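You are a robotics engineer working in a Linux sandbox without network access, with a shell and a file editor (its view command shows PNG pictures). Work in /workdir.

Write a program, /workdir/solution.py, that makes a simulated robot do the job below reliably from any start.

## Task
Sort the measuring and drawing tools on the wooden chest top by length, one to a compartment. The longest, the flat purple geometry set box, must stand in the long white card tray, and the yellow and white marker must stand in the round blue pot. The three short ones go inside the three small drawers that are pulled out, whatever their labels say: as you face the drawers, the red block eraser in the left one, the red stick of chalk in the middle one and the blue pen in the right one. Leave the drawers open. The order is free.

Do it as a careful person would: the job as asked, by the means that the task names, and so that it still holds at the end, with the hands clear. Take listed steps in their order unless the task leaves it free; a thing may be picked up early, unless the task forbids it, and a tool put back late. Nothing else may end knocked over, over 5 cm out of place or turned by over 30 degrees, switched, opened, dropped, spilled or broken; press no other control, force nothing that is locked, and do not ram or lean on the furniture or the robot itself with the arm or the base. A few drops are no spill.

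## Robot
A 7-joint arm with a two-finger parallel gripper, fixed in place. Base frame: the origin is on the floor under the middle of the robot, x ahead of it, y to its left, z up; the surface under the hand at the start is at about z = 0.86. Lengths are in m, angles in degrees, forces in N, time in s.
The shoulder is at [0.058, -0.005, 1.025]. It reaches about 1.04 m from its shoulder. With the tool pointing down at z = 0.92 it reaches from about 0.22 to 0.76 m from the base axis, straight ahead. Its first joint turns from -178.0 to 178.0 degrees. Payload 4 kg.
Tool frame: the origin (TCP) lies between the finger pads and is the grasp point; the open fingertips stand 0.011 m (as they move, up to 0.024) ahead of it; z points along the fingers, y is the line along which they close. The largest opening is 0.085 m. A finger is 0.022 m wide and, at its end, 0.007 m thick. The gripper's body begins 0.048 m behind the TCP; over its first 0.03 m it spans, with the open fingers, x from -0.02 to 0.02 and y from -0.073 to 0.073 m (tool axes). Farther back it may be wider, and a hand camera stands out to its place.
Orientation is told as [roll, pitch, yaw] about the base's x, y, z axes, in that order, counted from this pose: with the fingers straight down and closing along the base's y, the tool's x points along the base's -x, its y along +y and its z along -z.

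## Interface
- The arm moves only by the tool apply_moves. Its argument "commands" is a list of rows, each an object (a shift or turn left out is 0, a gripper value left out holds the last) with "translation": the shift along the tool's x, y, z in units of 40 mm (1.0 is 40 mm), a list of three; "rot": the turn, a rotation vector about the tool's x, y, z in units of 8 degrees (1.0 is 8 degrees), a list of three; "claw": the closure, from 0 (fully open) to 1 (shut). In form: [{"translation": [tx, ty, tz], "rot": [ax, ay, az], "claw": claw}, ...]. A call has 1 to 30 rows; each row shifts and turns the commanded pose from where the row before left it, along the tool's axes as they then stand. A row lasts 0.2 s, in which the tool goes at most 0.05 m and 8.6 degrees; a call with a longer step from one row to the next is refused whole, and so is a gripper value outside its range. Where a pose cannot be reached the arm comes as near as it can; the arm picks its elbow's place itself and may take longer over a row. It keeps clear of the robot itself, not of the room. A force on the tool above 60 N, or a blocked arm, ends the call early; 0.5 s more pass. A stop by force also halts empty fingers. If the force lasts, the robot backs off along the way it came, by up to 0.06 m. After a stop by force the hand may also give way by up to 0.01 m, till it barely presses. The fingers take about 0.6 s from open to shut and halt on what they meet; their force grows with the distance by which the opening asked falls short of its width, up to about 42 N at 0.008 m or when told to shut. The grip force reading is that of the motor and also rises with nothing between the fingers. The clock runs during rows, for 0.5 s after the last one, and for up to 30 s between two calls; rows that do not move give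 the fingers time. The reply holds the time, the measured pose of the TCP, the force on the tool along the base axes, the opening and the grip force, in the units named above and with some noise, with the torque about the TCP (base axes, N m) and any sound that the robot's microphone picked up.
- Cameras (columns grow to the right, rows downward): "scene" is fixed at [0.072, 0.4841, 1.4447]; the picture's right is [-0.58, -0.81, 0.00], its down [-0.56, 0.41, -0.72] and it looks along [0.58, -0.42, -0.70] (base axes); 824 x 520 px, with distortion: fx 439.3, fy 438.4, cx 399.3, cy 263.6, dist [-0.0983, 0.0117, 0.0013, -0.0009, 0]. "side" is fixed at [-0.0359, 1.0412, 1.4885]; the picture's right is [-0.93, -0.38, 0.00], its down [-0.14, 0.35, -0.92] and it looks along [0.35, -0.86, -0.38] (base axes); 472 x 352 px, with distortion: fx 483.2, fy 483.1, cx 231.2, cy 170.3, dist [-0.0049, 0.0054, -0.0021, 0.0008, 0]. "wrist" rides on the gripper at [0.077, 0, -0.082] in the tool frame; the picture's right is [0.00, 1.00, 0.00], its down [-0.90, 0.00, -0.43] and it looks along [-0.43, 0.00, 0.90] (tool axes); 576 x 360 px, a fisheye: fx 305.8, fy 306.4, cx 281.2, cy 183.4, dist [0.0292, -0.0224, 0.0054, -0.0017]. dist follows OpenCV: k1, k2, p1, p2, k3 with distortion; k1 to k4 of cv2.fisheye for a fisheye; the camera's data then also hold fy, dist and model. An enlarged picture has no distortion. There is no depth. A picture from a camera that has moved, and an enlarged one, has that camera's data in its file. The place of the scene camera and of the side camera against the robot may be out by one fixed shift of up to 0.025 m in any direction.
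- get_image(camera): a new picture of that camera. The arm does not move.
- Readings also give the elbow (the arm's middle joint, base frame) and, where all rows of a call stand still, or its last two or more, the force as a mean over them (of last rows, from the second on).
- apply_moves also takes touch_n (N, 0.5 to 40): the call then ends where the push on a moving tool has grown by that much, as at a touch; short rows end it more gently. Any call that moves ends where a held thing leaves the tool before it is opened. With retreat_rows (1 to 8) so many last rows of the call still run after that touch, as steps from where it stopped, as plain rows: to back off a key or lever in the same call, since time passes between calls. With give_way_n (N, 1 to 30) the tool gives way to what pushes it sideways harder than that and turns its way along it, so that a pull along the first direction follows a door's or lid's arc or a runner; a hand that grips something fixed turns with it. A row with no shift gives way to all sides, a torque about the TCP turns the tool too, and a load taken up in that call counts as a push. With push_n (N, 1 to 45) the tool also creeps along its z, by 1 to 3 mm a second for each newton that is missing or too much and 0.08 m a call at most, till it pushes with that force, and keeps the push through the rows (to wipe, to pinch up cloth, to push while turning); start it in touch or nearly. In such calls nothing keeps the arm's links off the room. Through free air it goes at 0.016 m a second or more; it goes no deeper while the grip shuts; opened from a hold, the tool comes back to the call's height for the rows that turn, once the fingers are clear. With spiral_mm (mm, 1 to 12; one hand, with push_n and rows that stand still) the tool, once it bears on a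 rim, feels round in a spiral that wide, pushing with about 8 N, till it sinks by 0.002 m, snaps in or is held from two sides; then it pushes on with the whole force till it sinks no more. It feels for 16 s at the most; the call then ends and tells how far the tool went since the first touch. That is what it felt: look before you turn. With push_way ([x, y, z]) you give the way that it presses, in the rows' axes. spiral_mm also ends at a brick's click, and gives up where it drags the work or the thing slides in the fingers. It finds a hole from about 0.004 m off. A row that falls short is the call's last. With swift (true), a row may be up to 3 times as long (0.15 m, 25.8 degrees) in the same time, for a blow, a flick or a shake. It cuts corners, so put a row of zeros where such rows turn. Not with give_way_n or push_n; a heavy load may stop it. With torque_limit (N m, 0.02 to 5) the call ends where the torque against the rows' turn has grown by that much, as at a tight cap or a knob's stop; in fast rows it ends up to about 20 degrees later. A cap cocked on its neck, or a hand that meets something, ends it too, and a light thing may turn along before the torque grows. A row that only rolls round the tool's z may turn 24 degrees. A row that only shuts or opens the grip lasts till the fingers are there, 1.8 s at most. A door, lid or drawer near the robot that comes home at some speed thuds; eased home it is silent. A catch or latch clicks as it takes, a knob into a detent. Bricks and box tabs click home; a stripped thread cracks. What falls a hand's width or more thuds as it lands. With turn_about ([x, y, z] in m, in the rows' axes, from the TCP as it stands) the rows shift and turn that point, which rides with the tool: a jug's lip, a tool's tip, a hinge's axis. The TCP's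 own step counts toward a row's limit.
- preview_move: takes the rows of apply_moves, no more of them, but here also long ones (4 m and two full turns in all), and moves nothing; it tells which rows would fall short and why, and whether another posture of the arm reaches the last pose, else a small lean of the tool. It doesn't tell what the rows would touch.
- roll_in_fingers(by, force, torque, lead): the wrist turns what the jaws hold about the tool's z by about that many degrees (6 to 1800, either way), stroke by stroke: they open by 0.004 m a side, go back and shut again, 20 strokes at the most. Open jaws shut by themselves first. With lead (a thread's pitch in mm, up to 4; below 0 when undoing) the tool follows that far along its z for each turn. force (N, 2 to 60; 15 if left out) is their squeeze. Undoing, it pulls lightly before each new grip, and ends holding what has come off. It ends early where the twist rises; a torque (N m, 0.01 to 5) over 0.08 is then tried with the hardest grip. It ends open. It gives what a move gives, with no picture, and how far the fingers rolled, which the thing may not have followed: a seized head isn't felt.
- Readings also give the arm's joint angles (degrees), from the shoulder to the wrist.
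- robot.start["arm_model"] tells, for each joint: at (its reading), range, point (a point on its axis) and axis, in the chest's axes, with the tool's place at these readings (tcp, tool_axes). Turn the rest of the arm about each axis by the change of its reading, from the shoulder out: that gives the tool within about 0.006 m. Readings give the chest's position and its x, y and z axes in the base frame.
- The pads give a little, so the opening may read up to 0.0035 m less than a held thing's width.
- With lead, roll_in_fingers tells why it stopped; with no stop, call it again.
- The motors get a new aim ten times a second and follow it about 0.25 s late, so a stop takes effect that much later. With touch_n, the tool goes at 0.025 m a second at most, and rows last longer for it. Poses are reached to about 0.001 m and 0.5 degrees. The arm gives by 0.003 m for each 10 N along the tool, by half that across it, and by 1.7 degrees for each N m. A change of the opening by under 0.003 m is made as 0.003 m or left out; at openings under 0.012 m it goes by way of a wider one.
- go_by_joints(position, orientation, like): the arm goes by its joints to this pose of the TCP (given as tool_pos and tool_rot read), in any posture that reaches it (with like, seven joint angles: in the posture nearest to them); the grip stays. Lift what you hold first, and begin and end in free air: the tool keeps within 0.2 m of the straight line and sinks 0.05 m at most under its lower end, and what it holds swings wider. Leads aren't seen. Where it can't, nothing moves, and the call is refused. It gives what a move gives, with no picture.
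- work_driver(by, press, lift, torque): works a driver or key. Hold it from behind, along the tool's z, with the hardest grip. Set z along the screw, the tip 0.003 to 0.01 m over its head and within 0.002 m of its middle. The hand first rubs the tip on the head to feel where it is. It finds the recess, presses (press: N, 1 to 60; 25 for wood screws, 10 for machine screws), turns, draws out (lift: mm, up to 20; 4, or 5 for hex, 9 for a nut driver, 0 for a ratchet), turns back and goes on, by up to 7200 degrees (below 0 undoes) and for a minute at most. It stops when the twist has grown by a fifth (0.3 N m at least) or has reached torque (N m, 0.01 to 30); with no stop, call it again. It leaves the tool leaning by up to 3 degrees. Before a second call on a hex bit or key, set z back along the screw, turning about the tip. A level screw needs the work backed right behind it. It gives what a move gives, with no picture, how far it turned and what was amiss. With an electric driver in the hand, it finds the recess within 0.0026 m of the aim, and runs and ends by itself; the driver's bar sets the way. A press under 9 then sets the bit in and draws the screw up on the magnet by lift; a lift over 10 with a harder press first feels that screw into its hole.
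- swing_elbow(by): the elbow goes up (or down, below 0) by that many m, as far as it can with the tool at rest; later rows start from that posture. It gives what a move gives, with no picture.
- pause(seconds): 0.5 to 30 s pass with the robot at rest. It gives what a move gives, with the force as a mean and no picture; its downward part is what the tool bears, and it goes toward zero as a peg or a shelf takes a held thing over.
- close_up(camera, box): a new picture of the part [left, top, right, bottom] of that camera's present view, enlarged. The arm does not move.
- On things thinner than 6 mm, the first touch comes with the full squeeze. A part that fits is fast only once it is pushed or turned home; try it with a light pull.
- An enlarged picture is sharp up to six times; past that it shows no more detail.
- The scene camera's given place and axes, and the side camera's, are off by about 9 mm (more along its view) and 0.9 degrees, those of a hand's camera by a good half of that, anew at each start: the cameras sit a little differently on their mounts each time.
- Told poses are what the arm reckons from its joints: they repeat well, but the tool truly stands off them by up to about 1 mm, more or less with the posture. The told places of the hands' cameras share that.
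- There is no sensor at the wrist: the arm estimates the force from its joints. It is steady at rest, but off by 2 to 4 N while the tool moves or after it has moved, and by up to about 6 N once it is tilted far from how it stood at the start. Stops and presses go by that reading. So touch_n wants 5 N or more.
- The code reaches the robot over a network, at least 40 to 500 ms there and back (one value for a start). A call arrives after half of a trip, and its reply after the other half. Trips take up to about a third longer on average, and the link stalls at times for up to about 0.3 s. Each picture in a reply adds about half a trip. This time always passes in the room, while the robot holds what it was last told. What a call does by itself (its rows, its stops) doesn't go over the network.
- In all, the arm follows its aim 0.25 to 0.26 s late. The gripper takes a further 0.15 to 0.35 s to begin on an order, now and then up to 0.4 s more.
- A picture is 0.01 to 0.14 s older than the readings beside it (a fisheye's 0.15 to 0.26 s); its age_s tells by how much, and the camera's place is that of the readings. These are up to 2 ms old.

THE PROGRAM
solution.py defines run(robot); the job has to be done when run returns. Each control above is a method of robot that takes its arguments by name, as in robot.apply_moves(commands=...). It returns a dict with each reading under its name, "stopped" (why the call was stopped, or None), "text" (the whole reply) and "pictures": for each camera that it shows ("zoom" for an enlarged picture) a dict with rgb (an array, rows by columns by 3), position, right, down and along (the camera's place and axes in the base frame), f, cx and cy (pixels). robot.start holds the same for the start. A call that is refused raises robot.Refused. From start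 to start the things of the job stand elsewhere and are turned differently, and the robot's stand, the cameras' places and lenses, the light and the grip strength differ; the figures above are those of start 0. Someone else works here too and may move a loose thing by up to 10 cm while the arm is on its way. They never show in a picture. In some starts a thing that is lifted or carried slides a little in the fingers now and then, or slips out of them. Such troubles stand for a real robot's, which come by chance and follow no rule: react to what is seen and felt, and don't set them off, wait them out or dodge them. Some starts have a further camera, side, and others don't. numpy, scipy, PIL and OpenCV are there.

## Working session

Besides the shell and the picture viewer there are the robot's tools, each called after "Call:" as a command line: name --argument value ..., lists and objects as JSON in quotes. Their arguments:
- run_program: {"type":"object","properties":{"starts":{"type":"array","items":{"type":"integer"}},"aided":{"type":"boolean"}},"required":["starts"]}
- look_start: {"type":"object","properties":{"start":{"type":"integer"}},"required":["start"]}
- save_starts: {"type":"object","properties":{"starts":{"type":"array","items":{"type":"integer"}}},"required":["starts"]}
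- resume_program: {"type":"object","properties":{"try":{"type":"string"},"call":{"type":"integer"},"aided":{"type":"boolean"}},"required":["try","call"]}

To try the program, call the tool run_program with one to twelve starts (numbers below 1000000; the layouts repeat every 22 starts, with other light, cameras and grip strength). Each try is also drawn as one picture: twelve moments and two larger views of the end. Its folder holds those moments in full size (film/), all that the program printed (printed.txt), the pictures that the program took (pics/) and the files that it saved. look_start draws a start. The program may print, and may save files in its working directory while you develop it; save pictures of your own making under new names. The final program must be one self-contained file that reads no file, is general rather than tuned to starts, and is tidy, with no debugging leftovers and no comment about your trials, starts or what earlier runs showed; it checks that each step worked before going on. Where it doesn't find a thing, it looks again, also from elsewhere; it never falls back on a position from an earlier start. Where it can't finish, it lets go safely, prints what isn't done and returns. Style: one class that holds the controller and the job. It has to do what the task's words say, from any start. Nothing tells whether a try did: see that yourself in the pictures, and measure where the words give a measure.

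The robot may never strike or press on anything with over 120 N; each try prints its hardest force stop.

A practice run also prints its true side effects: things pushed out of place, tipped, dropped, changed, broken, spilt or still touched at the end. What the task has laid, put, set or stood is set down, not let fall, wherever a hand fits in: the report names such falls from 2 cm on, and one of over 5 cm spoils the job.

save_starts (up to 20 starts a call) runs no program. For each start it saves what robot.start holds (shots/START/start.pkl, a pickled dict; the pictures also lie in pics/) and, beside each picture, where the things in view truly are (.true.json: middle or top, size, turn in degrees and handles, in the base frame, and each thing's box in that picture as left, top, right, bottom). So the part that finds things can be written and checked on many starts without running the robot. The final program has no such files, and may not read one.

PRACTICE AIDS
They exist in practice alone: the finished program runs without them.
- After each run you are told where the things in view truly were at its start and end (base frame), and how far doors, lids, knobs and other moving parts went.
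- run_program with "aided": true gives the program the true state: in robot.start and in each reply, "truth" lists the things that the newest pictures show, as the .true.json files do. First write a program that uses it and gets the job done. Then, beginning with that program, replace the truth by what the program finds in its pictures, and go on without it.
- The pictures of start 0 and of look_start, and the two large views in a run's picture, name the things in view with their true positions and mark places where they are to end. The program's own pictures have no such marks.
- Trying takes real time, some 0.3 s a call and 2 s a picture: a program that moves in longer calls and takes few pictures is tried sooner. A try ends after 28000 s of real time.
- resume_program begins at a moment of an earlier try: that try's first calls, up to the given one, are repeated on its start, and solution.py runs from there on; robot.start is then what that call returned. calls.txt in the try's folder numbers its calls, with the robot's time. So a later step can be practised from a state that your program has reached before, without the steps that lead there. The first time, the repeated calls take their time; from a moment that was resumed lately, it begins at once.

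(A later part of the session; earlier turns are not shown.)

```bash
cd /workdir; mkdir -p dev viz; cat > dev/common.py <<'E'
import json,pickle,glob,numpy as np
def truth(s):
    T={}
    for f in sorted(glob.glob(f'/workdir/shots/{s}/pics/*.true.json')):
        for t in json.load(open(f))['things']:
            T.setdefault(t['name'],t)
    return T
def start(s): return pickle.load(open(f'/workdir/shots/{s}/start.pkl','rb'))
E
cd dev; python3 -c "
from common import *
for s in list(range(25)):
    T=truth(s); d=start(s)
    print('---',s,d['tool_pos'],d['tool_rot'],d['joint angles'],d['chest position'],list(d['pictures']), d['pictures']['scene']['position'])
    for n,t in T.items():
        if 'handles' in t: continue
        print('   ',n,t.get('centre',t.get('top')),t['size'],t['yaw'],t.get('tilt'),t.get('foot_top_z'))
"
```

```text
--- 0 [0.3747, -0.2664, 1.1511] [0.0, 0.0, 0.0] [-27.1, 13.6, 18.5, 72.0, -4.3, 95.1, -135.3] [0.0001, 0.0001, 1.0248] ['scene', 'wrist', 'side'] [0.072  0.4841 1.4447]
    geometry set [0.33, -0.4, 0.872] [0.11, 0.025, 0.2] 0.0 90 [0.86, 0.885]
    display tray [0.511, -0.355, 0.895] [0.2, 0.11, 0.07] -134.0 0 [0.86, 0.93]
    red chalk [0.425, -0.152, 0.865] [0.011, 0.07, 0.01] 63.0 0 [0.86, 0.87]
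    red pompom drawer [0.587, -0.033, 0.871] [0.1, 0.151] -90.0 None None
    red eraser [0.4, -0.011, 0.865] [0.022, 0.04, 0.011] -18.0 0 [0.86, 0.871]
    red eraser drawer [0.587, 0.092, 0.871] [0.1, 0.151] -90.0 None None
    marker [0.399, 0.205, 0.866] [0.014, 0.15, 0.012] -80.0 0 [0.86, 0.872]
    blue pen pot [0.413, 0.315, 0.91] [0.08, 0.08, 0.1] 44.0 0 [0.86, 0.96]
    blue pen [0.323, -0.061, 0.864] [0.01, 0.14, 0.009] -98.0 0 [0.86, 0.869]
    red chalk drawer [0.587, -0.158, 0.871] [0.1, 0.151] -90.0 None None
--- 1 [0.1185, 0.3569, 1.1512] [0.0, 0.1, -0.1] [80.5, 6.5, 0.1, 80.2, -0.1, 93.2, 99.5] [0.0003, -0.0, 1.0248] ['scene', 'wrist', 'side'] [ 0.3922 -0.4723  1.6065]
    geometry set [0.587, -0.049, 0.872] [0.11, 0.025, 0.2] 45.0 90 [0.86, 0.885]
    display tray [0.656, 0.137, 0.895] [0.2, 0.11, 0.07] -45.0 0 [0.86, 0.93]
    red chalk [0.448, 0.25, 0.865] [0.011, 0.07, 0.01] -100.0 0 [0.86, 0.87]
    red pompom drawer [0.508, 0.392, 0.871] [0.1, 0.151] -45.0 None None
    red eraser [0.289, 0.294, 0.865] [0.022, 0.04, 0.011] -175.0 0 [0.86, 0.871]
    red eraser drawer [0.42, 0.48, 0.871] [0.1, 0.151] -45.0 None None
    marker [0.17, 0.363, 0.866] [0.014, 0.15, 0.012] -83.0 0 [0.86, 0.872]
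    blue pen pot [0.198, 0.52, 0.91] [0.08, 0.08, 0.1] 127.0 0 [0.86, 0.96]
    blue pen [0.355, 0.18, 0.864] [0.01, 0.14, 0.009] 65.0 0 [0.86, 0.869]
    red chalk drawer [0.597, 0.304, 0.871] [0.1, 0.151] -45.0 None None
    green thread reel [0.106, 0.601, 0.878] [0.028, 0.028, 0.036] -45.0 0 [0.86, 0.896]
--- 2 [0.2789, 0.2522, 1.2128] [0.0, 0.0, 0.1] [54.1, 3.8, 6.0, 71.9, -0.4, 104.3, 131.8] [-0.0001, 0.0001, 1.025] ['scene', 'wrist', 'side'] [ 0.4139 -0.6235  1.6079]
    geometry set [0.622, -0.014, 0.872] [0.11, 0.025, 0.2] 45.0 90 [0.86, 0.885]
    display tray [0.804, 0.056, 0.895] [0.2, 0.11, 0.07] -123.0 0 [0.86, 0.93]
    red chalk [0.493, 0.22, 0.865] [0.011, 0.07, 0.01] -129.0 0 [0.86, 0.87]
    red pompom drawer [0.544, 0.427, 0.871] [0.1, 0.151] -45.0 None None
    red eraser [0.443, 0.337, 0.865] [0.022, 0.04, 0.011] -163.0 0 [0.86, 0.871]
    red eraser drawer [0.455, 0.516, 0.871] [0.1, 0.151] -45.0 None None
    marker [0.335, 0.361, 0.866] [0.014, 0.15, 0.012] -23.0 0 [0.86, 0.872]
    blue pen pot [0.206, 0.459, 0.91] [0.08, 0.08, 0.1] 134.0 0 [0.86, 0.96]
    blue pen [0.369, 0.214, 0.864] [0.01, 0.14, 0.009] -134.0 0 [0.86, 0.869]
    red chalk drawer [0.632, 0.339, 0.871] [0.1, 0.151] -45.0 None None
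--- 3 [0.1537, 0.343, 1.1929] [0.1, 0.0, -0.1] [75.0, 6.3, 0.7, 72.8, -0.1, 100.8, 105.6] [-0.0001, 0.0001, 1.0249] ['scene', 'wrist', 'side'] [ 0.3994 -0.6203  1.6076]
    geometry set [0.587, -0.049, 0.872] [0.11, 0.025, 0.2] 45.0 90 [0.86, 0.885]
    display tray [0.698, 0.081, 0.895] [0.2, 0.11, 0.07] 156.0 0 [0.86, 0.93]
    red chalk [0.465, 0.177, 0.865] [0.011, 0.07, 0.01] 143.0 0 [0.86, 0.87]
    red pompom drawer [0.509, 0.392, 0.871] [0.1, 0.151] -45.0 None None
    red eraser [0.437, 0.27, 0.865] [0.022, 0.04, 0.011] 97.0 0 [0.86, 0.871]
    red eraser drawer [0.42, 0.48, 0.871] [0.1, 0.151] -45.0 None None
    marker [0.29, 0.331, 0.866] [0.014, 0.15, 0.012] -134.0 0 [0.86, 0.872]
    blue pen pot [0.19, 0.505, 0.91] [0.08, 0.08, 0.1] 54.0 0 [0.86, 0.96]
    blue pen [0.383, 0.141, 0.864] [0.01, 0.14, 0.009] 53.0 0 [0.86, 0.869]
    red chalk drawer [0.597, 0.303, 0.871] [0.1, 0.151] -45.0 None None
--- 4 [0.4282, 0.109, 1.1511] [0.0, 0.0, 0.0] [-25.6, 17.3, -59.6, 75.2, 14.9, 95.6, 148.7] [-0.0, -0.0002, 1.0247] ['scene', 'wrist', 'side'] [ 0.2426 -0.4793  1.4488]
    geometry set [0.622, -0.014, 0.872] [0.11, 0.025, 0.2] 45.0 90 [0.86, 0.885]
    display tray [0.82, 0.027, 0.895] [0.2, 0.11, 0.07] 119.0 0 [0.86, 0.93]
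    red chalk [0.464, 0.24, 0.865] [0.011, 0.07, 0.01] -152.0 0 [0.86, 0.87]
    red pompom drawer [0.544, 0.427, 0.871] [0.1, 0.151] -45.0 None None
    red eraser [0.416, 0.368, 0.865] [0.022, 0.04, 0.011] 78.0 0 [0.86, 0.871]
    red eraser drawer [0.456, 0.516, 0.871] [0.1, 0.151] -45.0 None None
    marker [0.171, 0.498, 0.866] [0.014, 0.15, 0.012] 47.0 0 [0.86, 0.872]
    blue pen pot [0.26, 0.374, 0.91] [0.08, 0.08, 0.1] -179.0 0 [0.86, 0.96]
    blue pen [0.359, 0.21, 0.864] [0.01, 0.14, 0.009] 48.0 0 [0.86, 0.869]
--- 5 [0.4073, 0.2121, 1.1922] [-0.1, 0.0, 0.1] [18.7, 14.9, -18.6, 63.2, 4.8, 102.7, 144.5] [-0.0001, -0.0002, 1.0248] ['scene', 'wrist', 'side'] [ 0.217  -0.4673  1.4524]
    geometry set [0.587, -0.049, 0.872] [0.11, 0.025, 0.2] 45.0 90 [0.86, 0.885]
    display tray [0.699, 0.108, 0.895] [0.2, 0.11, 0.07] -50.0 0 [0.86, 0.93]
    red chalk [0.448, 0.178, 0.865] [0.011, 0.07, 0.01] 44.0 0 [0.86, 0.87]
    red pompom drawer [0.508, 0.392, 0.871] [0.1, 0.151] -45.0 None None
    red eraser [0.329, 0.343, 0.865] [0.022, 0.04, 0.011] 32.0 0 [0.86, 0.871]
    red eraser drawer [0.42, 0.48, 0.871] [0.1, 0.151] -45.0 None None
    marker [0.206, 0.385, 0.866] [0.014, 0.15, 0.012] 31.0 0 [0.86, 0.872]
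    blue pen pot [0.165, 0.56, 0.91] [0.08, 0.08, 0.1] -52.0 0 [0.86, 0.96]
    blue pen [0.313, 0.245, 0.864] [0.01, 0.14, 0.009] 28.0 0 [0.86, 0.869]
    red chalk drawer [0.597, 0.304, 0.871] [0.1, 0.151] -45.0 None None
--- 6 [0.3533, 0.128, 1.2705] [0.0, -0.1, -0.1] [1.7, 6.1, -26.3, 58.8, 3.1, 115.5, 153.3] [0.0, 0.0001, 1.0247] ['scene', 'wrist', 'side'] [ 0.2351 -0.4698  1.4541]
    geometry set [0.622, -0.014, 0.872] [0.11, 0.025, 0.2] 45.0 90 [0.86, 0.885]
    display tray [0.742, 0.095, 0.895] [0.2, 0.11, 0.07] 132.0 0 [0.86, 0.93]
    red chalk [0.515, 0.225, 0.865] [0.011, 0.07, 0.01] 101.0 0 [0.86, 0.87]
    red pompom drawer [0.544, 0.427, 0.871] [0.1, 0.151] -45.0 None None
    red eraser [0.363, 0.354, 0.865] [0.022, 0.04, 0.011] 161.0 0 [0.86, 0.871]
    red eraser drawer [0.456, 0.516, 0.871] [0.1, 0.151] -45.0 None None
    marker [0.117, 0.504, 0.866] [0.014, 0.15, 0.012] -163.0 0 [0.86, 0.872]
    blue pen pot [0.215, 0.407, 0.91] [0.08, 0.08, 0.1] -10.0 0 [0.86, 0.96]
    blue pen [0.395, 0.232, 0.864] [0.01, 0.14, 0.009] 59.0 0 [0.86, 0.869]
--- 7 [0.4114, 0.2106, 1.1945] [0.0, 0.0, 0.1] [20.0, 15.0, -16.0, 62.3, 4.2, 103.2, 145.6] [0.0, 0.0001, 1.0246] ['scene', 'wrist', 'side'] [ 0.2143 -0.4694  1.4496]
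    geometry set [0.587, -0.049, 0.872] [0.11, 0.025, 0.2] 45.0 90 [0.86, 0.885]
    display tray [0.656, 0.137, 0.895] [0.2, 0.11, 0.07] -45.0 0 [0.86, 0.93]
    red chalk [0.437, 0.16, 0.865] [0.011, 0.07, 0.01] -11.0 0 [0.86, 0.87]
    red pompom drawer [0.508, 0.392, 0.871] [0.1, 0.151] -45.0 None None
    red eraser [0.358, 0.277, 0.865] [0.022, 0.04, 0.011] -28.0 0 [0.86, 0.871]
    red eraser drawer [0.42, 0.48, 0.871] [0.1, 0.151] -45.0 None None
    marker [0.174, 0.533, 0.866] [0.014, 0.15, 0.012] -33.0 0 [0.86, 0.872]
    blue pen pot [0.283, 0.509, 0.91] [0.08, 0.08, 0.1] 19.0 0 [0.86, 0.96]
    blue pen [0.361, 0.149, 0.864] [0.01, 0.14, 0.009] 46.0 0 [0.86, 0.869]
    red chalk drawer [0.597, 0.304, 0.871] [0.1, 0.151] -45.0 None None
--- 8 [0.225, 0.3017, 1.1511] [0.0, 0.0, 0.0] [61.1, 4.1, 0.0, 83.0, 0.0, 92.9, 118.9] [0.0, -0.0001, 1.0248] ['scene', 'wrist', 'side'] [ 0.3966 -0.6151  1.4569]
    geometry set [0.622, -0.014, 0.872] [0.11, 0.025, 0.2] 45.0 90 [0.86, 0.885]
    display tray [0.781, 0.089, 0.895] [0.2, 0.11, 0.07] -68.0 0 [0.86, 0.93]
    red chalk [0.464, 0.209, 0.865] [0.011, 0.07, 0.01] 23.0 0 [0.86, 0.87]
    red pompom drawer [0.544, 0.427, 0.871] [0.1, 0.151] -45.0 None None
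    red eraser [0.426, 0.3, 0.865] [0.022, 0.04, 0.011] -42.0 0 [0.86, 0.871]
    marker [0.136, 0.476, 0.866] [0.014, 0.15, 0.012] -144.0 0 [0.86, 0.872]
    blue pen pot [0.222, 0.562, 0.91] [0.08, 0.08, 0.1] -126.0 0 [0.86, 0.96]
    blue pen [0.385, 0.193, 0.864] [0.01, 0.14, 0.009] 72.0 0 [0.86, 0.869]
    red chalk drawer [0.632, 0.339, 0.871] [0.1, 0.151] -45.0 None None
--- 9 [0.297, 0.2308, 1.2334] [0.1, 0.0, 0.1] [44.4, 4.4, 0.6, 67.3, -0.2, 108.2, 136.2] [0.0, -0.0001, 1.0249] ['scene', 'wrist', 'side'] [ 0.2435 -0.6243  1.6161]
    geometry set [0.587, -0.049, 0.872] [0.11, 0.025, 0.2] 45.0 90 [0.86, 0.885]
    display tray [0.747, 0.054, 0.895] [0.2, 0.11, 0.07] -30.0 0 [0.86, 0.93]
    red chalk [0.448, 0.162, 0.865] [0.011, 0.07, 0.01] 140.0 0 [0.86, 0.87]
    red pompom drawer [0.509, 0.392, 0.871] [0.1, 0.151] -45.0 None None
    red eraser [0.345, 0.337, 0.865] [0.022, 0.04, 0.011] -139.0 0 [0.86, 0.871]
    red eraser drawer [0.42, 0.48, 0.871] [0.1, 0.151] -45.0 None None
    marker [0.269, 0.308, 0.866] [0.014, 0.15, 0.012] -165.0 0 [0.86, 0.872]
    blue pen pot [0.187, 0.563, 0.91] [0.08, 0.08, 0.1] 34.0 0 [0.86, 0.96]
    blue pen [0.357, 0.226, 0.864] [0.01, 0.14, 0.009] 132.0 0 [0.86, 0.869]
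    red chalk drawer [0.597, 0.303, 0.871] [0.1, 0.151] -45.0 None None
--- 10 [0.3637, 0.0963, 1.1509] [0.1, 0.1, -0.3] [-53.5, 15.5, -90.5, 85.1, 15.4, 94.9, 144.0] [-0.0001, 0.0, 1.0247] ['scene', 'wrist', 'side'] [ 0.061  -0.6284  1.602 ]
    geometry set [0.38, -0.4, 0.872] [0.11, 0.025, 0.2] 0.0 90 [0.86, 0.885]
    display tray [0.55, -0.403, 0.895] [0.2, 0.11, 0.07] 86.0 0 [0.86, 0.93]
    red chalk [0.412, -0.131, 0.865] [0.011, 0.07, 0.01] 133.0 0 [0.86, 0.87]
    red pompom drawer [0.637, -0.033, 0.871] [0.1, 0.151] -90.0 None None
    red eraser [0.438, 0.059, 0.865] [0.022, 0.04, 0.011] 135.0 0 [0.86, 0.871]
    red eraser drawer [0.637, 0.092, 0.871] [0.1, 0.151] -90.0 None None
    marker [0.463, 0.162, 0.866] [0.014, 0.15, 0.012] 125.0 0 [0.86, 0.872]
    blue pen pot [0.424, 0.359, 0.91] [0.08, 0.08, 0.1] 89.0 0 [0.86, 0.96]
    blue pen [0.375, -0.048, 0.864] [0.01, 0.14, 0.009] -71.0 0 [0.86, 0.869]
    red chalk drawer [0.637, -0.158, 0.871] [0.1, 0.151] -90.0 None None
--- 11 [0.2037, 0.3165, 1.1801] [0.1, 0.1, 0.0] [66.7, 4.9, 1.7, 76.7, -0.2, 98.3, 114.9] [0.0, 0.0001, 1.0247] ['scene', 'wrist', 'side'] [ 0.3997 -0.6229  1.6047]
    geometry set [0.587, -0.049, 0.872] [0.11, 0.025, 0.2] 45.0 90 [0.86, 0.885]
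    display tray [0.738, 0.075, 0.895] [0.2, 0.11, 0.07] -40.0 0 [0.86, 0.93]
    red chalk [0.461, 0.182, 0.865] [0.011, 0.07, 0.01] 33.0 0 [0.86, 0.87]
    red pompom drawer [0.509, 0.392, 0.871] [0.1, 0.151] -45.0 None None
    red eraser [0.391, 0.312, 0.865] [0.022, 0.04, 0.011] -57.0 0 [0.86, 0.871]
    red eraser drawer [0.42, 0.48, 0.871] [0.1, 0.151] -45.0 None None
    marker [0.273, 0.328, 0.866] [0.014, 0.15, 0.012] 80.0 0 [0.86, 0.872]
    blue pen pot [0.163, 0.448, 0.91] [0.08, 0.08, 0.1] -21.0 0 [0.86, 0.96]
    blue pen [0.338, 0.174, 0.864] [0.01, 0.14, 0.009] 21.0 0 [0.86, 0.869]
    red chalk drawer [0.597, 0.303, 0.871] [0.1, 0.151] -45.0 None None
--- 12 [0.1865, 0.326, 1.1508] [-0.1, 0.0, 0.1] [68.4, 5.0, -0.2, 82.0, 0.0, 93.1, 111.5] [-0.0002, 0.0002, 1.0249] ['scene', 'wrist', 'side'] [ 0.4031 -0.6155  1.4558]
    geometry set [0.587, 0.021, 0.872] [0.11, 0.025, 0.2] 45.0 90 [0.86, 0.885]
    display tray [0.665, 0.163, 0.895] [0.2, 0.11, 0.07] 118.0 0 [0.86, 0.93]
    red chalk [0.453, 0.235, 0.865] [0.011, 0.07, 0.01] -81.0 0 [0.86, 0.87]
    red pompom drawer [0.509, 0.463, 0.871] [0.1, 0.151] -45.0 None None
    red eraser [0.342, 0.387, 0.865] [0.022, 0.04, 0.011] 3.0 0 [0.86, 0.871]
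    red eraser drawer [0.42, 0.551, 0.871] [0.1, 0.151] -45.0 None None
    marker [0.074, 0.498, 0.866] [0.014, 0.15, 0.012] -97.0 0 [0.86, 0.872]
    blue pen pot [0.178, 0.56, 0.91] [0.08, 0.08, 0.1] -56.0 0 [0.86, 0.96]
    blue pen [0.371, 0.206, 0.864] [0.01, 0.14, 0.009] 33.0 0 [0.86, 0.869]
    red chalk drawer [0.597, 0.374, 0.871] [0.1, 0.151] -45.0 None None
--- 13 [0.3731, 0.0552, 1.1513] [0.0, -0.2, 0.1] [110.2, -19.7, 75.1, 88.4, 19.2, 96.3, 146.3] [0.0001, -0.0, 1.0249] ['scene', 'wrist', 'side'] [ 0.4015 -0.6238  1.4439]
    geometry set [0.552, -0.014, 0.872] [0.11, 0.025, 0.2] 45.0 90 [0.86, 0.885]
    display tray [0.648, 0.128, 0.895] [0.2, 0.11, 0.07] 118.0 0 [0.86, 0.93]
    red chalk [0.393, 0.224, 0.865] [0.011, 0.07, 0.01] 50.0 0 [0.86, 0.87]
    red pompom drawer [0.473, 0.427, 0.871] [0.1, 0.151] -45.0 None None
    red eraser [0.317, 0.317, 0.865] [0.022, 0.04, 0.011] -68.0 0 [0.86, 0.871]
    red eraser drawer [0.385, 0.516, 0.871] [0.1, 0.151] -45.0 None None
    marker [0.14, 0.454, 0.866] [0.014, 0.15, 0.012] 30.0 0 [0.86, 0.872]
    blue pen pot [0.187, 0.568, 0.91] [0.08, 0.08, 0.1] -40.0 0 [0.86, 0.96]
    blue pen [0.281, 0.209, 0.864] [0.01, 0.14, 0.009] 25.0 0 [0.86, 0.869]
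    red chalk drawer [0.561, 0.339, 0.871] [0.1, 0.151] -45.0 None None
--- 14 [0.2701, -0.2619, 1.151] [0.0, 0.0, 0.0] [-50.6, 3.0, 0.9, 84.2, 0.0, 92.8, -128.5] [0.0001, -0.0001, 1.0248] ['scene', 'wrist', 'side'] [0.0434 0.6269 1.6018]
    geometry set [0.38, -0.45, 0.872] [0.11, 0.025, 0.2] 0.0 90 [0.86, 0.885]
    display tray [0.54, -0.445, 0.895] [0.2, 0.11, 0.07] 95.0 0 [0.86, 0.93]
    red chalk [0.51, -0.206, 0.865] [0.011, 0.07, 0.01] -173.0 0 [0.86, 0.87]
    red pompom drawer [0.637, -0.083, 0.871] [0.1, 0.151] -90.0 None None
    red eraser [0.48, -0.099, 0.865] [0.022, 0.04, 0.011] 70.0 0 [0.86, 0.871]
    red eraser drawer [0.637, 0.042, 0.871] [0.1, 0.151] -90.0 None None
    marker [0.377, 0.104, 0.866] [0.014, 0.15, 0.012] 92.0 0 [0.86, 0.872]
    blue pen pot [0.424, 0.319, 0.91] [0.08, 0.08, 0.1] -97.0 0 [0.86, 0.96]
    blue pen [0.43, -0.146, 0.864] [0.01, 0.14, 0.009] -171.0 0 [0.86, 0.869]
    red chalk drawer [0.637, -0.208, 0.871] [0.1, 0.151] -90.0 None None
--- 15 [0.3731, 0.053, 1.1516] [0.1, -0.1, -0.1] [110.0, -19.9, 75.0, 88.3, 19.3, 96.5, 146.3] [-0.0, 0.0001, 1.0249] ['scene', 'wrist', 'side'] [ 0.4003 -0.6162  1.4542]
    geometry set [0.587, -0.049, 0.872] [0.11, 0.025, 0.2] 45.0 90 [0.86, 0.885]
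    display tray [0.807, 0.008, 0.895] [0.2, 0.11, 0.07] 142.0 0 [0.86, 0.93]
    red chalk [0.483, 0.196, 0.865] [0.011, 0.07, 0.01] -54.0 0 [0.86, 0.87]
    red pompom drawer [0.508, 0.392, 0.871] [0.1, 0.151] -45.0 None None
    red eraser [0.393, 0.249, 0.865] [0.022, 0.04, 0.011] 144.0 0 [0.86, 0.871]
    red eraser drawer [0.42, 0.48, 0.871] [0.1, 0.151] -45.0 None None
    marker [0.24, 0.587, 0.866] [0.014, 0.15, 0.012] 22.0 0 [0.86, 0.872]
    blue pen pot [0.102, 0.446, 0.91] [0.08, 0.08, 0.1] -170.0 0 [0.86, 0.96]
    blue pen [0.335, 0.154, 0.864] [0.01, 0.14, 0.009] -137.0 0 [0.86, 0.869]
--- 16 [0.2852, 0.2454, 1.1511] [0.0, 0.0, 0.1] [46.7, 2.6, -0.5, 84.6, 0.0, 92.8, 132.8] [0.0, -0.0001, 1.0247] ['scene', 'wrist', 'side'] [ 0.3965 -0.6186  1.4503]
    geometry set [0.587, -0.12, 0.872] [0.11, 0.025, 0.2] 45.0 90 [0.86, 0.885]
    display tray [0.725, 0.019, 0.895] [0.2, 0.11, 0.07] 139.0 0 [0.86, 0.93]
    red chalk [0.477, 0.137, 0.865] [0.011, 0.07, 0.01] 36.0 0 [0.86, 0.87]
    red pompom drawer [0.508, 0.321, 0.871] [0.1, 0.151] -45.0 None None
    red eraser [0.368, 0.278, 0.865] [0.022, 0.04, 0.011] -142.0 0 [0.86, 0.871]
    red eraser drawer [0.42, 0.41, 0.871] [0.1, 0.151] -45.0 None None
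    marker [0.24, 0.492, 0.866] [0.014, 0.15, 0.012] 57.0 0 [0.86, 0.872]
    blue pen pot [0.105, 0.368, 0.91] [0.08, 0.08, 0.1] 58.0 0 [0.86, 0.96]
    blue pen [0.317, 0.178, 0.864] [0.01, 0.14, 0.009] -7.0 0 [0.86, 0.869]
    red chalk drawer [0.597, 0.233, 0.871] [0.1, 0.151] -45.0 None None
--- 17 [0.3745, 0.0389, 1.1717] [0.0, -0.1, 0.1] [-60.6, 22.3, -99.1, 81.3, 22.5, 101.5, 145.6] [0.0001, 0.0, 1.0247] ['scene', 'wrist', 'side'] [ 0.4027 -0.4742  1.4435]
    geometry set [0.622, -0.014, 0.872] [0.11, 0.025, 0.2] 45.0 90 [0.86, 0.885]
    display tray [0.827, 0.019, 0.895] [0.2, 0.11, 0.07] -29.0 0 [0.86, 0.93]
    red chalk [0.476, 0.292, 0.865] [0.011, 0.07, 0.01] 50.0 0 [0.86, 0.87]
    red pompom drawer [0.544, 0.427, 0.871] [0.1, 0.151] -45.0 None None
    red eraser [0.399, 0.337, 0.865] [0.022, 0.04, 0.011] -169.0 0 [0.86, 0.871]
    red eraser drawer [0.455, 0.516, 0.871] [0.1, 0.151] -45.0 None None
    marker [0.204, 0.332, 0.866] [0.014, 0.15, 0.012] -134.0 0 [0.86, 0.872]
    blue pen pot [0.305, 0.499, 0.91] [0.08, 0.08, 0.1] 7.0 0 [0.86, 0.96]
    blue pen [0.344, 0.217, 0.864] [0.01, 0.14, 0.009] 65.0 0 [0.86, 0.869]
    red chalk drawer [0.632, 0.339, 0.871] [0.1, 0.151] -45.0 None None
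--- 18 [0.3364, 0.1685, 1.2162] [0.0, -0.1, 0.0] [32.0, 2.6, 1.0, 72.5, 0.0, 104.8, 149.0] [-0.0001, -0.0001, 1.0248] ['scene', 'wrist', 'side'] [ 0.3991 -0.4696  1.4485]
    geometry set [0.587, -0.049, 0.872] [0.11, 0.025, 0.2] 45.0 90 [0.86, 0.885]
    display tray [0.648, 0.101, 0.895] [0.2, 0.11, 0.07] -49.0 0 [0.86, 0.93]
    red chalk [0.472, 0.214, 0.865] [0.011, 0.07, 0.01] 130.0 0 [0.86, 0.87]
    red pompom drawer [0.508, 0.392, 0.871] [0.1, 0.151] -45.0 None None
    red eraser [0.35, 0.335, 0.865] [0.022, 0.04, 0.011] 19.0 0 [0.86, 0.871]
    red eraser drawer [0.42, 0.48, 0.871] [0.1, 0.151] -45.0 None None
    marker [0.223, 0.343, 0.866] [0.014, 0.15, 0.012] -141.0 0 [0.86, 0.872]
    blue pen pot [0.057, 0.45, 0.91] [0.08, 0.08, 0.1] 101.0 0 [0.86, 0.96]
    blue pen [0.37, 0.197, 0.864] [0.01, 0.14, 0.009] 115.0 0 [0.86, 0.869]
    red chalk drawer [0.597, 0.304, 0.871] [0.1, 0.151] -45.0 None None
--- 19 [0.3724, -0.0549, 1.1951] [0.0, -0.1, 0.0] [4.4, 0.7, 15.0, 78.5, -0.2, 100.8, -169.5] [0.0002, 0.0, 1.0249] ['scene', 'wrist', 'side'] [ 0.4199 -0.6235  1.453 ]
    geometry set [0.622, -0.014, 0.872] [0.11, 0.025, 0.2] 45.0 90 [0.86, 0.885]
    display tray [0.766, 0.11, 0.895] [0.2, 0.11, 0.07] -43.0 0 [0.86, 0.93]
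    red chalk [0.49, 0.222, 0.865] [0.011, 0.07, 0.01] -60.0 0 [0.86, 0.87]
    red pompom drawer [0.544, 0.427, 0.871] [0.1, 0.151] -45.0 None None
    red eraser [0.387, 0.371, 0.865] [0.022, 0.04, 0.011] -51.0 0 [0.86, 0.871]
    marker [0.103, 0.461, 0.866] [0.014, 0.15, 0.012] 26.0 0 [0.86, 0.872]
    blue pen pot [0.283, 0.504, 0.91] [0.08, 0.08, 0.1] 134.0 0 [0.86, 0.96]
    blue pen [0.357, 0.231, 0.864] [0.01, 0.14, 0.009] 129.0 0 [0.86, 0.869]
    red chalk drawer [0.632, 0.339, 0.871] [0.1, 0.151] -45.0 None None
--- 20 [0.3549, 0.2927, 1.1511] [0.0, 0.0, 0.1] [44.5, 14.0, -0.1, 70.9, 0.0, 95.0, 135.5] [-0.0001, 0.0001, 1.0249] ['scene', 'wrist', 'side'] [ 0.3907 -0.4757  1.6035]
    geometry set [0.552, -0.085, 0.872] [0.11, 0.025, 0.2] 45.0 90 [0.86, 0.885]
    display tray [0.669, 0.043, 0.895] [0.2, 0.11, 0.07] 173.0 0 [0.86, 0.93]
    red chalk [0.453, 0.185, 0.865] [0.011, 0.07, 0.01] 70.0 0 [0.86, 0.87]
    red pompom drawer [0.473, 0.357, 0.871] [0.1, 0.151] -45.0 None None
    red eraser [0.385, 0.237, 0.865] [0.022, 0.04, 0.011] -50.0 0 [0.86, 0.871]
    red eraser drawer [0.385, 0.445, 0.871] [0.1, 0.151] -45.0 None None
    marker [0.201, 0.361, 0.866] [0.014, 0.15, 0.012] -1.0 0 [0.86, 0.872]
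    blue pen pot [0.015, 0.426, 0.91] [0.08, 0.08, 0.1] -91.0 0 [0.86, 0.96]
    blue pen [0.366, 0.172, 0.864] [0.01, 0.14, 0.009] -136.0 0 [0.86, 0.869]
    red chalk drawer [0.561, 0.268, 0.871] [0.1, 0.151] -45.0 None None
--- 21 [0.3765, 0.013, 1.192] [0.1, 0.0, -0.2] [113.9, -28.9, 68.1, 80.2, 28.2, 109.0, 141.1] [0.0, -0.0, 1.0246] ['scene', 'wrist', 'side'] [ 0.3861 -0.4726  1.449 ]
    geometry set [0.552, -0.014, 0.872] [0.11, 0.025, 0.2] 45.0 90 [0.86, 0.885]
    display tray [0.662, 0.136, 0.895] [0.2, 0.11, 0.07] 159.0 0 [0.86, 0.93]
    red chalk [0.42, 0.198, 0.865] [0.011, 0.07, 0.01] -118.0 0 [0.86, 0.87]
    red pompom drawer [0.473, 0.427, 0.871] [0.1, 0.151] -45.0 None None
    red eraser [0.359, 0.362, 0.865] [0.022, 0.04, 0.011] -112.0 0 [0.86, 0.871]
    red eraser drawer [0.385, 0.516, 0.871] [0.1, 0.151] -45.0 None None
    marker [0.096, 0.366, 0.866] [0.014, 0.15, 0.012] -131.0 0 [0.86, 0.872]
    blue pen pot [0.189, 0.604, 0.91] [0.08, 0.08, 0.1] 176.0 0 [0.86, 0.96]
    blue pen [0.317, 0.238, 0.864] [0.01, 0.14, 0.009] 135.0 0 [0.86, 0.869]
    red chalk drawer [0.561, 0.339, 0.871] [0.1, 0.151] -45.0 None None
--- 22 [0.4456, -0.0839, 1.1514] [0.0, 0.0, 0.0] [9.5, 11.4, 28.8, 75.4, -5.5, 94.5, -161.7] [0.0002, -0.0, 1.0249] ['scene', 'wrist', 'side'] [ 0.0693 -0.6288  1.4464]
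    geometry set [0.33, -0.4, 0.872] [0.11, 0.025, 0.2] 0.0 90 [0.86, 0.885]
    display tray [0.511, -0.355, 0.895] [0.2, 0.11, 0.07] -134.0 0 [0.86, 0.93]
    red chalk [0.425, -0.152, 0.865] [0.011, 0.07, 0.01] 63.0 0 [0.86, 0.87]
    red pompom drawer [0.587, -0.033, 0.871] [0.1, 0.151] -90.0 None None
    red eraser [0.4, -0.011, 0.865] [0.022, 0.04, 0.011] -18.0 0 [0.86, 0.871]
    red eraser drawer [0.587, 0.092, 0.871] [0.1, 0.151] -90.0 None None
    marker [0.399, 0.205, 0.866] [0.014, 0.15, 0.012] -80.0 0 [0.86, 0.872]
    blue pen pot [0.413, 0.315, 0.91] [0.08, 0.08, 0.1] 44.0 0 [0.86, 0.96]
    blue pen [0.323, -0.061, 0.864] [0.01, 0.14, 0.009] -98.0 0 [0.86, 0.869]
    red chalk drawer [0.587, -0.158, 0.871] [0.1, 0.151] -90.0 None None
--- 23 [0.1649, 0.338, 1.2083] [0.0, 0.0, 0.1] [72.6, 6.6, 0.1, 69.5, 0.0, 103.8, 107.5] [0.0001, -0.0, 1.025] ['scene', 'wrist', 'side'] [ 0.4053 -0.4709  1.4476]
    geometry set [0.587, -0.049, 0.872] [0.11, 0.025, 0.2] 45.0 90 [0.86, 0.885]
    display tray [0.656, 0.136, 0.895] [0.2, 0.11, 0.07] -45.0 0 [0.86, 0.93]
    red chalk [0.448, 0.25, 0.865] [0.011, 0.07, 0.01] -100.0 0 [0.86, 0.87]
    red pompom drawer [0.509, 0.392, 0.871] [0.1, 0.151] -45.0 None None
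    red eraser [0.289, 0.293, 0.865] [0.022, 0.04, 0.011] -175.0 0 [0.86, 0.871]
    red eraser drawer [0.42, 0.48, 0.871] [0.1, 0.151] -45.0 None None
    marker [0.17, 0.363, 0.866] [0.014, 0.15, 0.012] -83.0 0 [0.86, 0.872]
    blue pen pot [0.199, 0.52, 0.91] [0.08, 0.08, 0.1] 127.0 0 [0.86, 0.96]
    blue pen [0.355, 0.18, 0.864] [0.01, 0.14, 0.009] 65.0 0 [0.86, 0.869]
    red chalk drawer [0.597, 0.303, 0.871] [0.1, 0.151] -45.0 None None
--- 24 [0.3073, 0.3043, 1.2214] [0.0, -0.1, 0.1] [55.0, 12.6, 6.1, 59.8, -1.4, 107.7, 130.6] [-0.0, 0.0, 1.0249] ['scene', 'wrist', 'side'] [ 0.4076 -0.6253  1.6034]
    geometry set [0.622, -0.014, 0.872] [0.11, 0.025, 0.2] 45.0 90 [0.86, 0.885]
    display tray [0.804, 0.056, 0.895] [0.2, 0.11, 0.07] -123.0 0 [0.86, 0.93]
    red chalk [0.493, 0.22, 0.865] [0.011, 0.07, 0.01] -129.0 0 [0.86, 0.87]
    red pompom drawer [0.544, 0.427, 0.871] [0.1, 0.151] -45.0 None None
    red eraser [0.443, 0.337, 0.865] [0.022, 0.04, 0.011] -163.0 0 [0.86, 0.871]
    red eraser drawer [0.455, 0.516, 0.871] [0.1, 0.151] -45.0 None None
    marker [0.335, 0.361, 0.866] [0.014, 0.15, 0.012] -23.0 0 [0.86, 0.872]
    blue pen pot [0.206, 0.459, 0.91] [0.08, 0.08, 0.1] 134.0 0 [0.86, 0.96]
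    blue pen [0.369, 0.214, 0.864] [0.01, 0.14, 0.009] -134.0 0 [0.86, 0.869]
    red chalk drawer [0.632, 0.339, 0.871] [0.1, 0.151] -45.0 None None
```

```bash
cd /workdir/dev; python3 -c "
from common import *
import cv2
for k in range(4):
    ims=[]
    for s in range(k*6,k*6+6):
        im=start(s)['pictures']['scene']['rgb'][:,:,::-1].copy()
        cv2.putText(im,str(s),(10,30),0,1,(0,0,255),2); ims.append(cv2.resize(im,(824,520)))
    cv2.imwrite(f'../viz/scenes{k}.jpg',np.vstack([np.hstack(ims[i:i+2]) for i in (0,2,4)]))
for k in range(2):
    ims=[]
    for s in range(k*12,k*12+12):
        im=start(s)['pictures']['wrist']['rgb'][:,:,::-1].copy()
        cv2.putText(im,str(s),(10,30),0,1,(0,0,255),2); ims.append(im)
    cv2.imwrite(f'../viz/wrists{k}.jpg',np.vstack([np.hstack(ims[i:i+3]) for i in (0,3,6,9)]))
"
```

```text
(no output)
```

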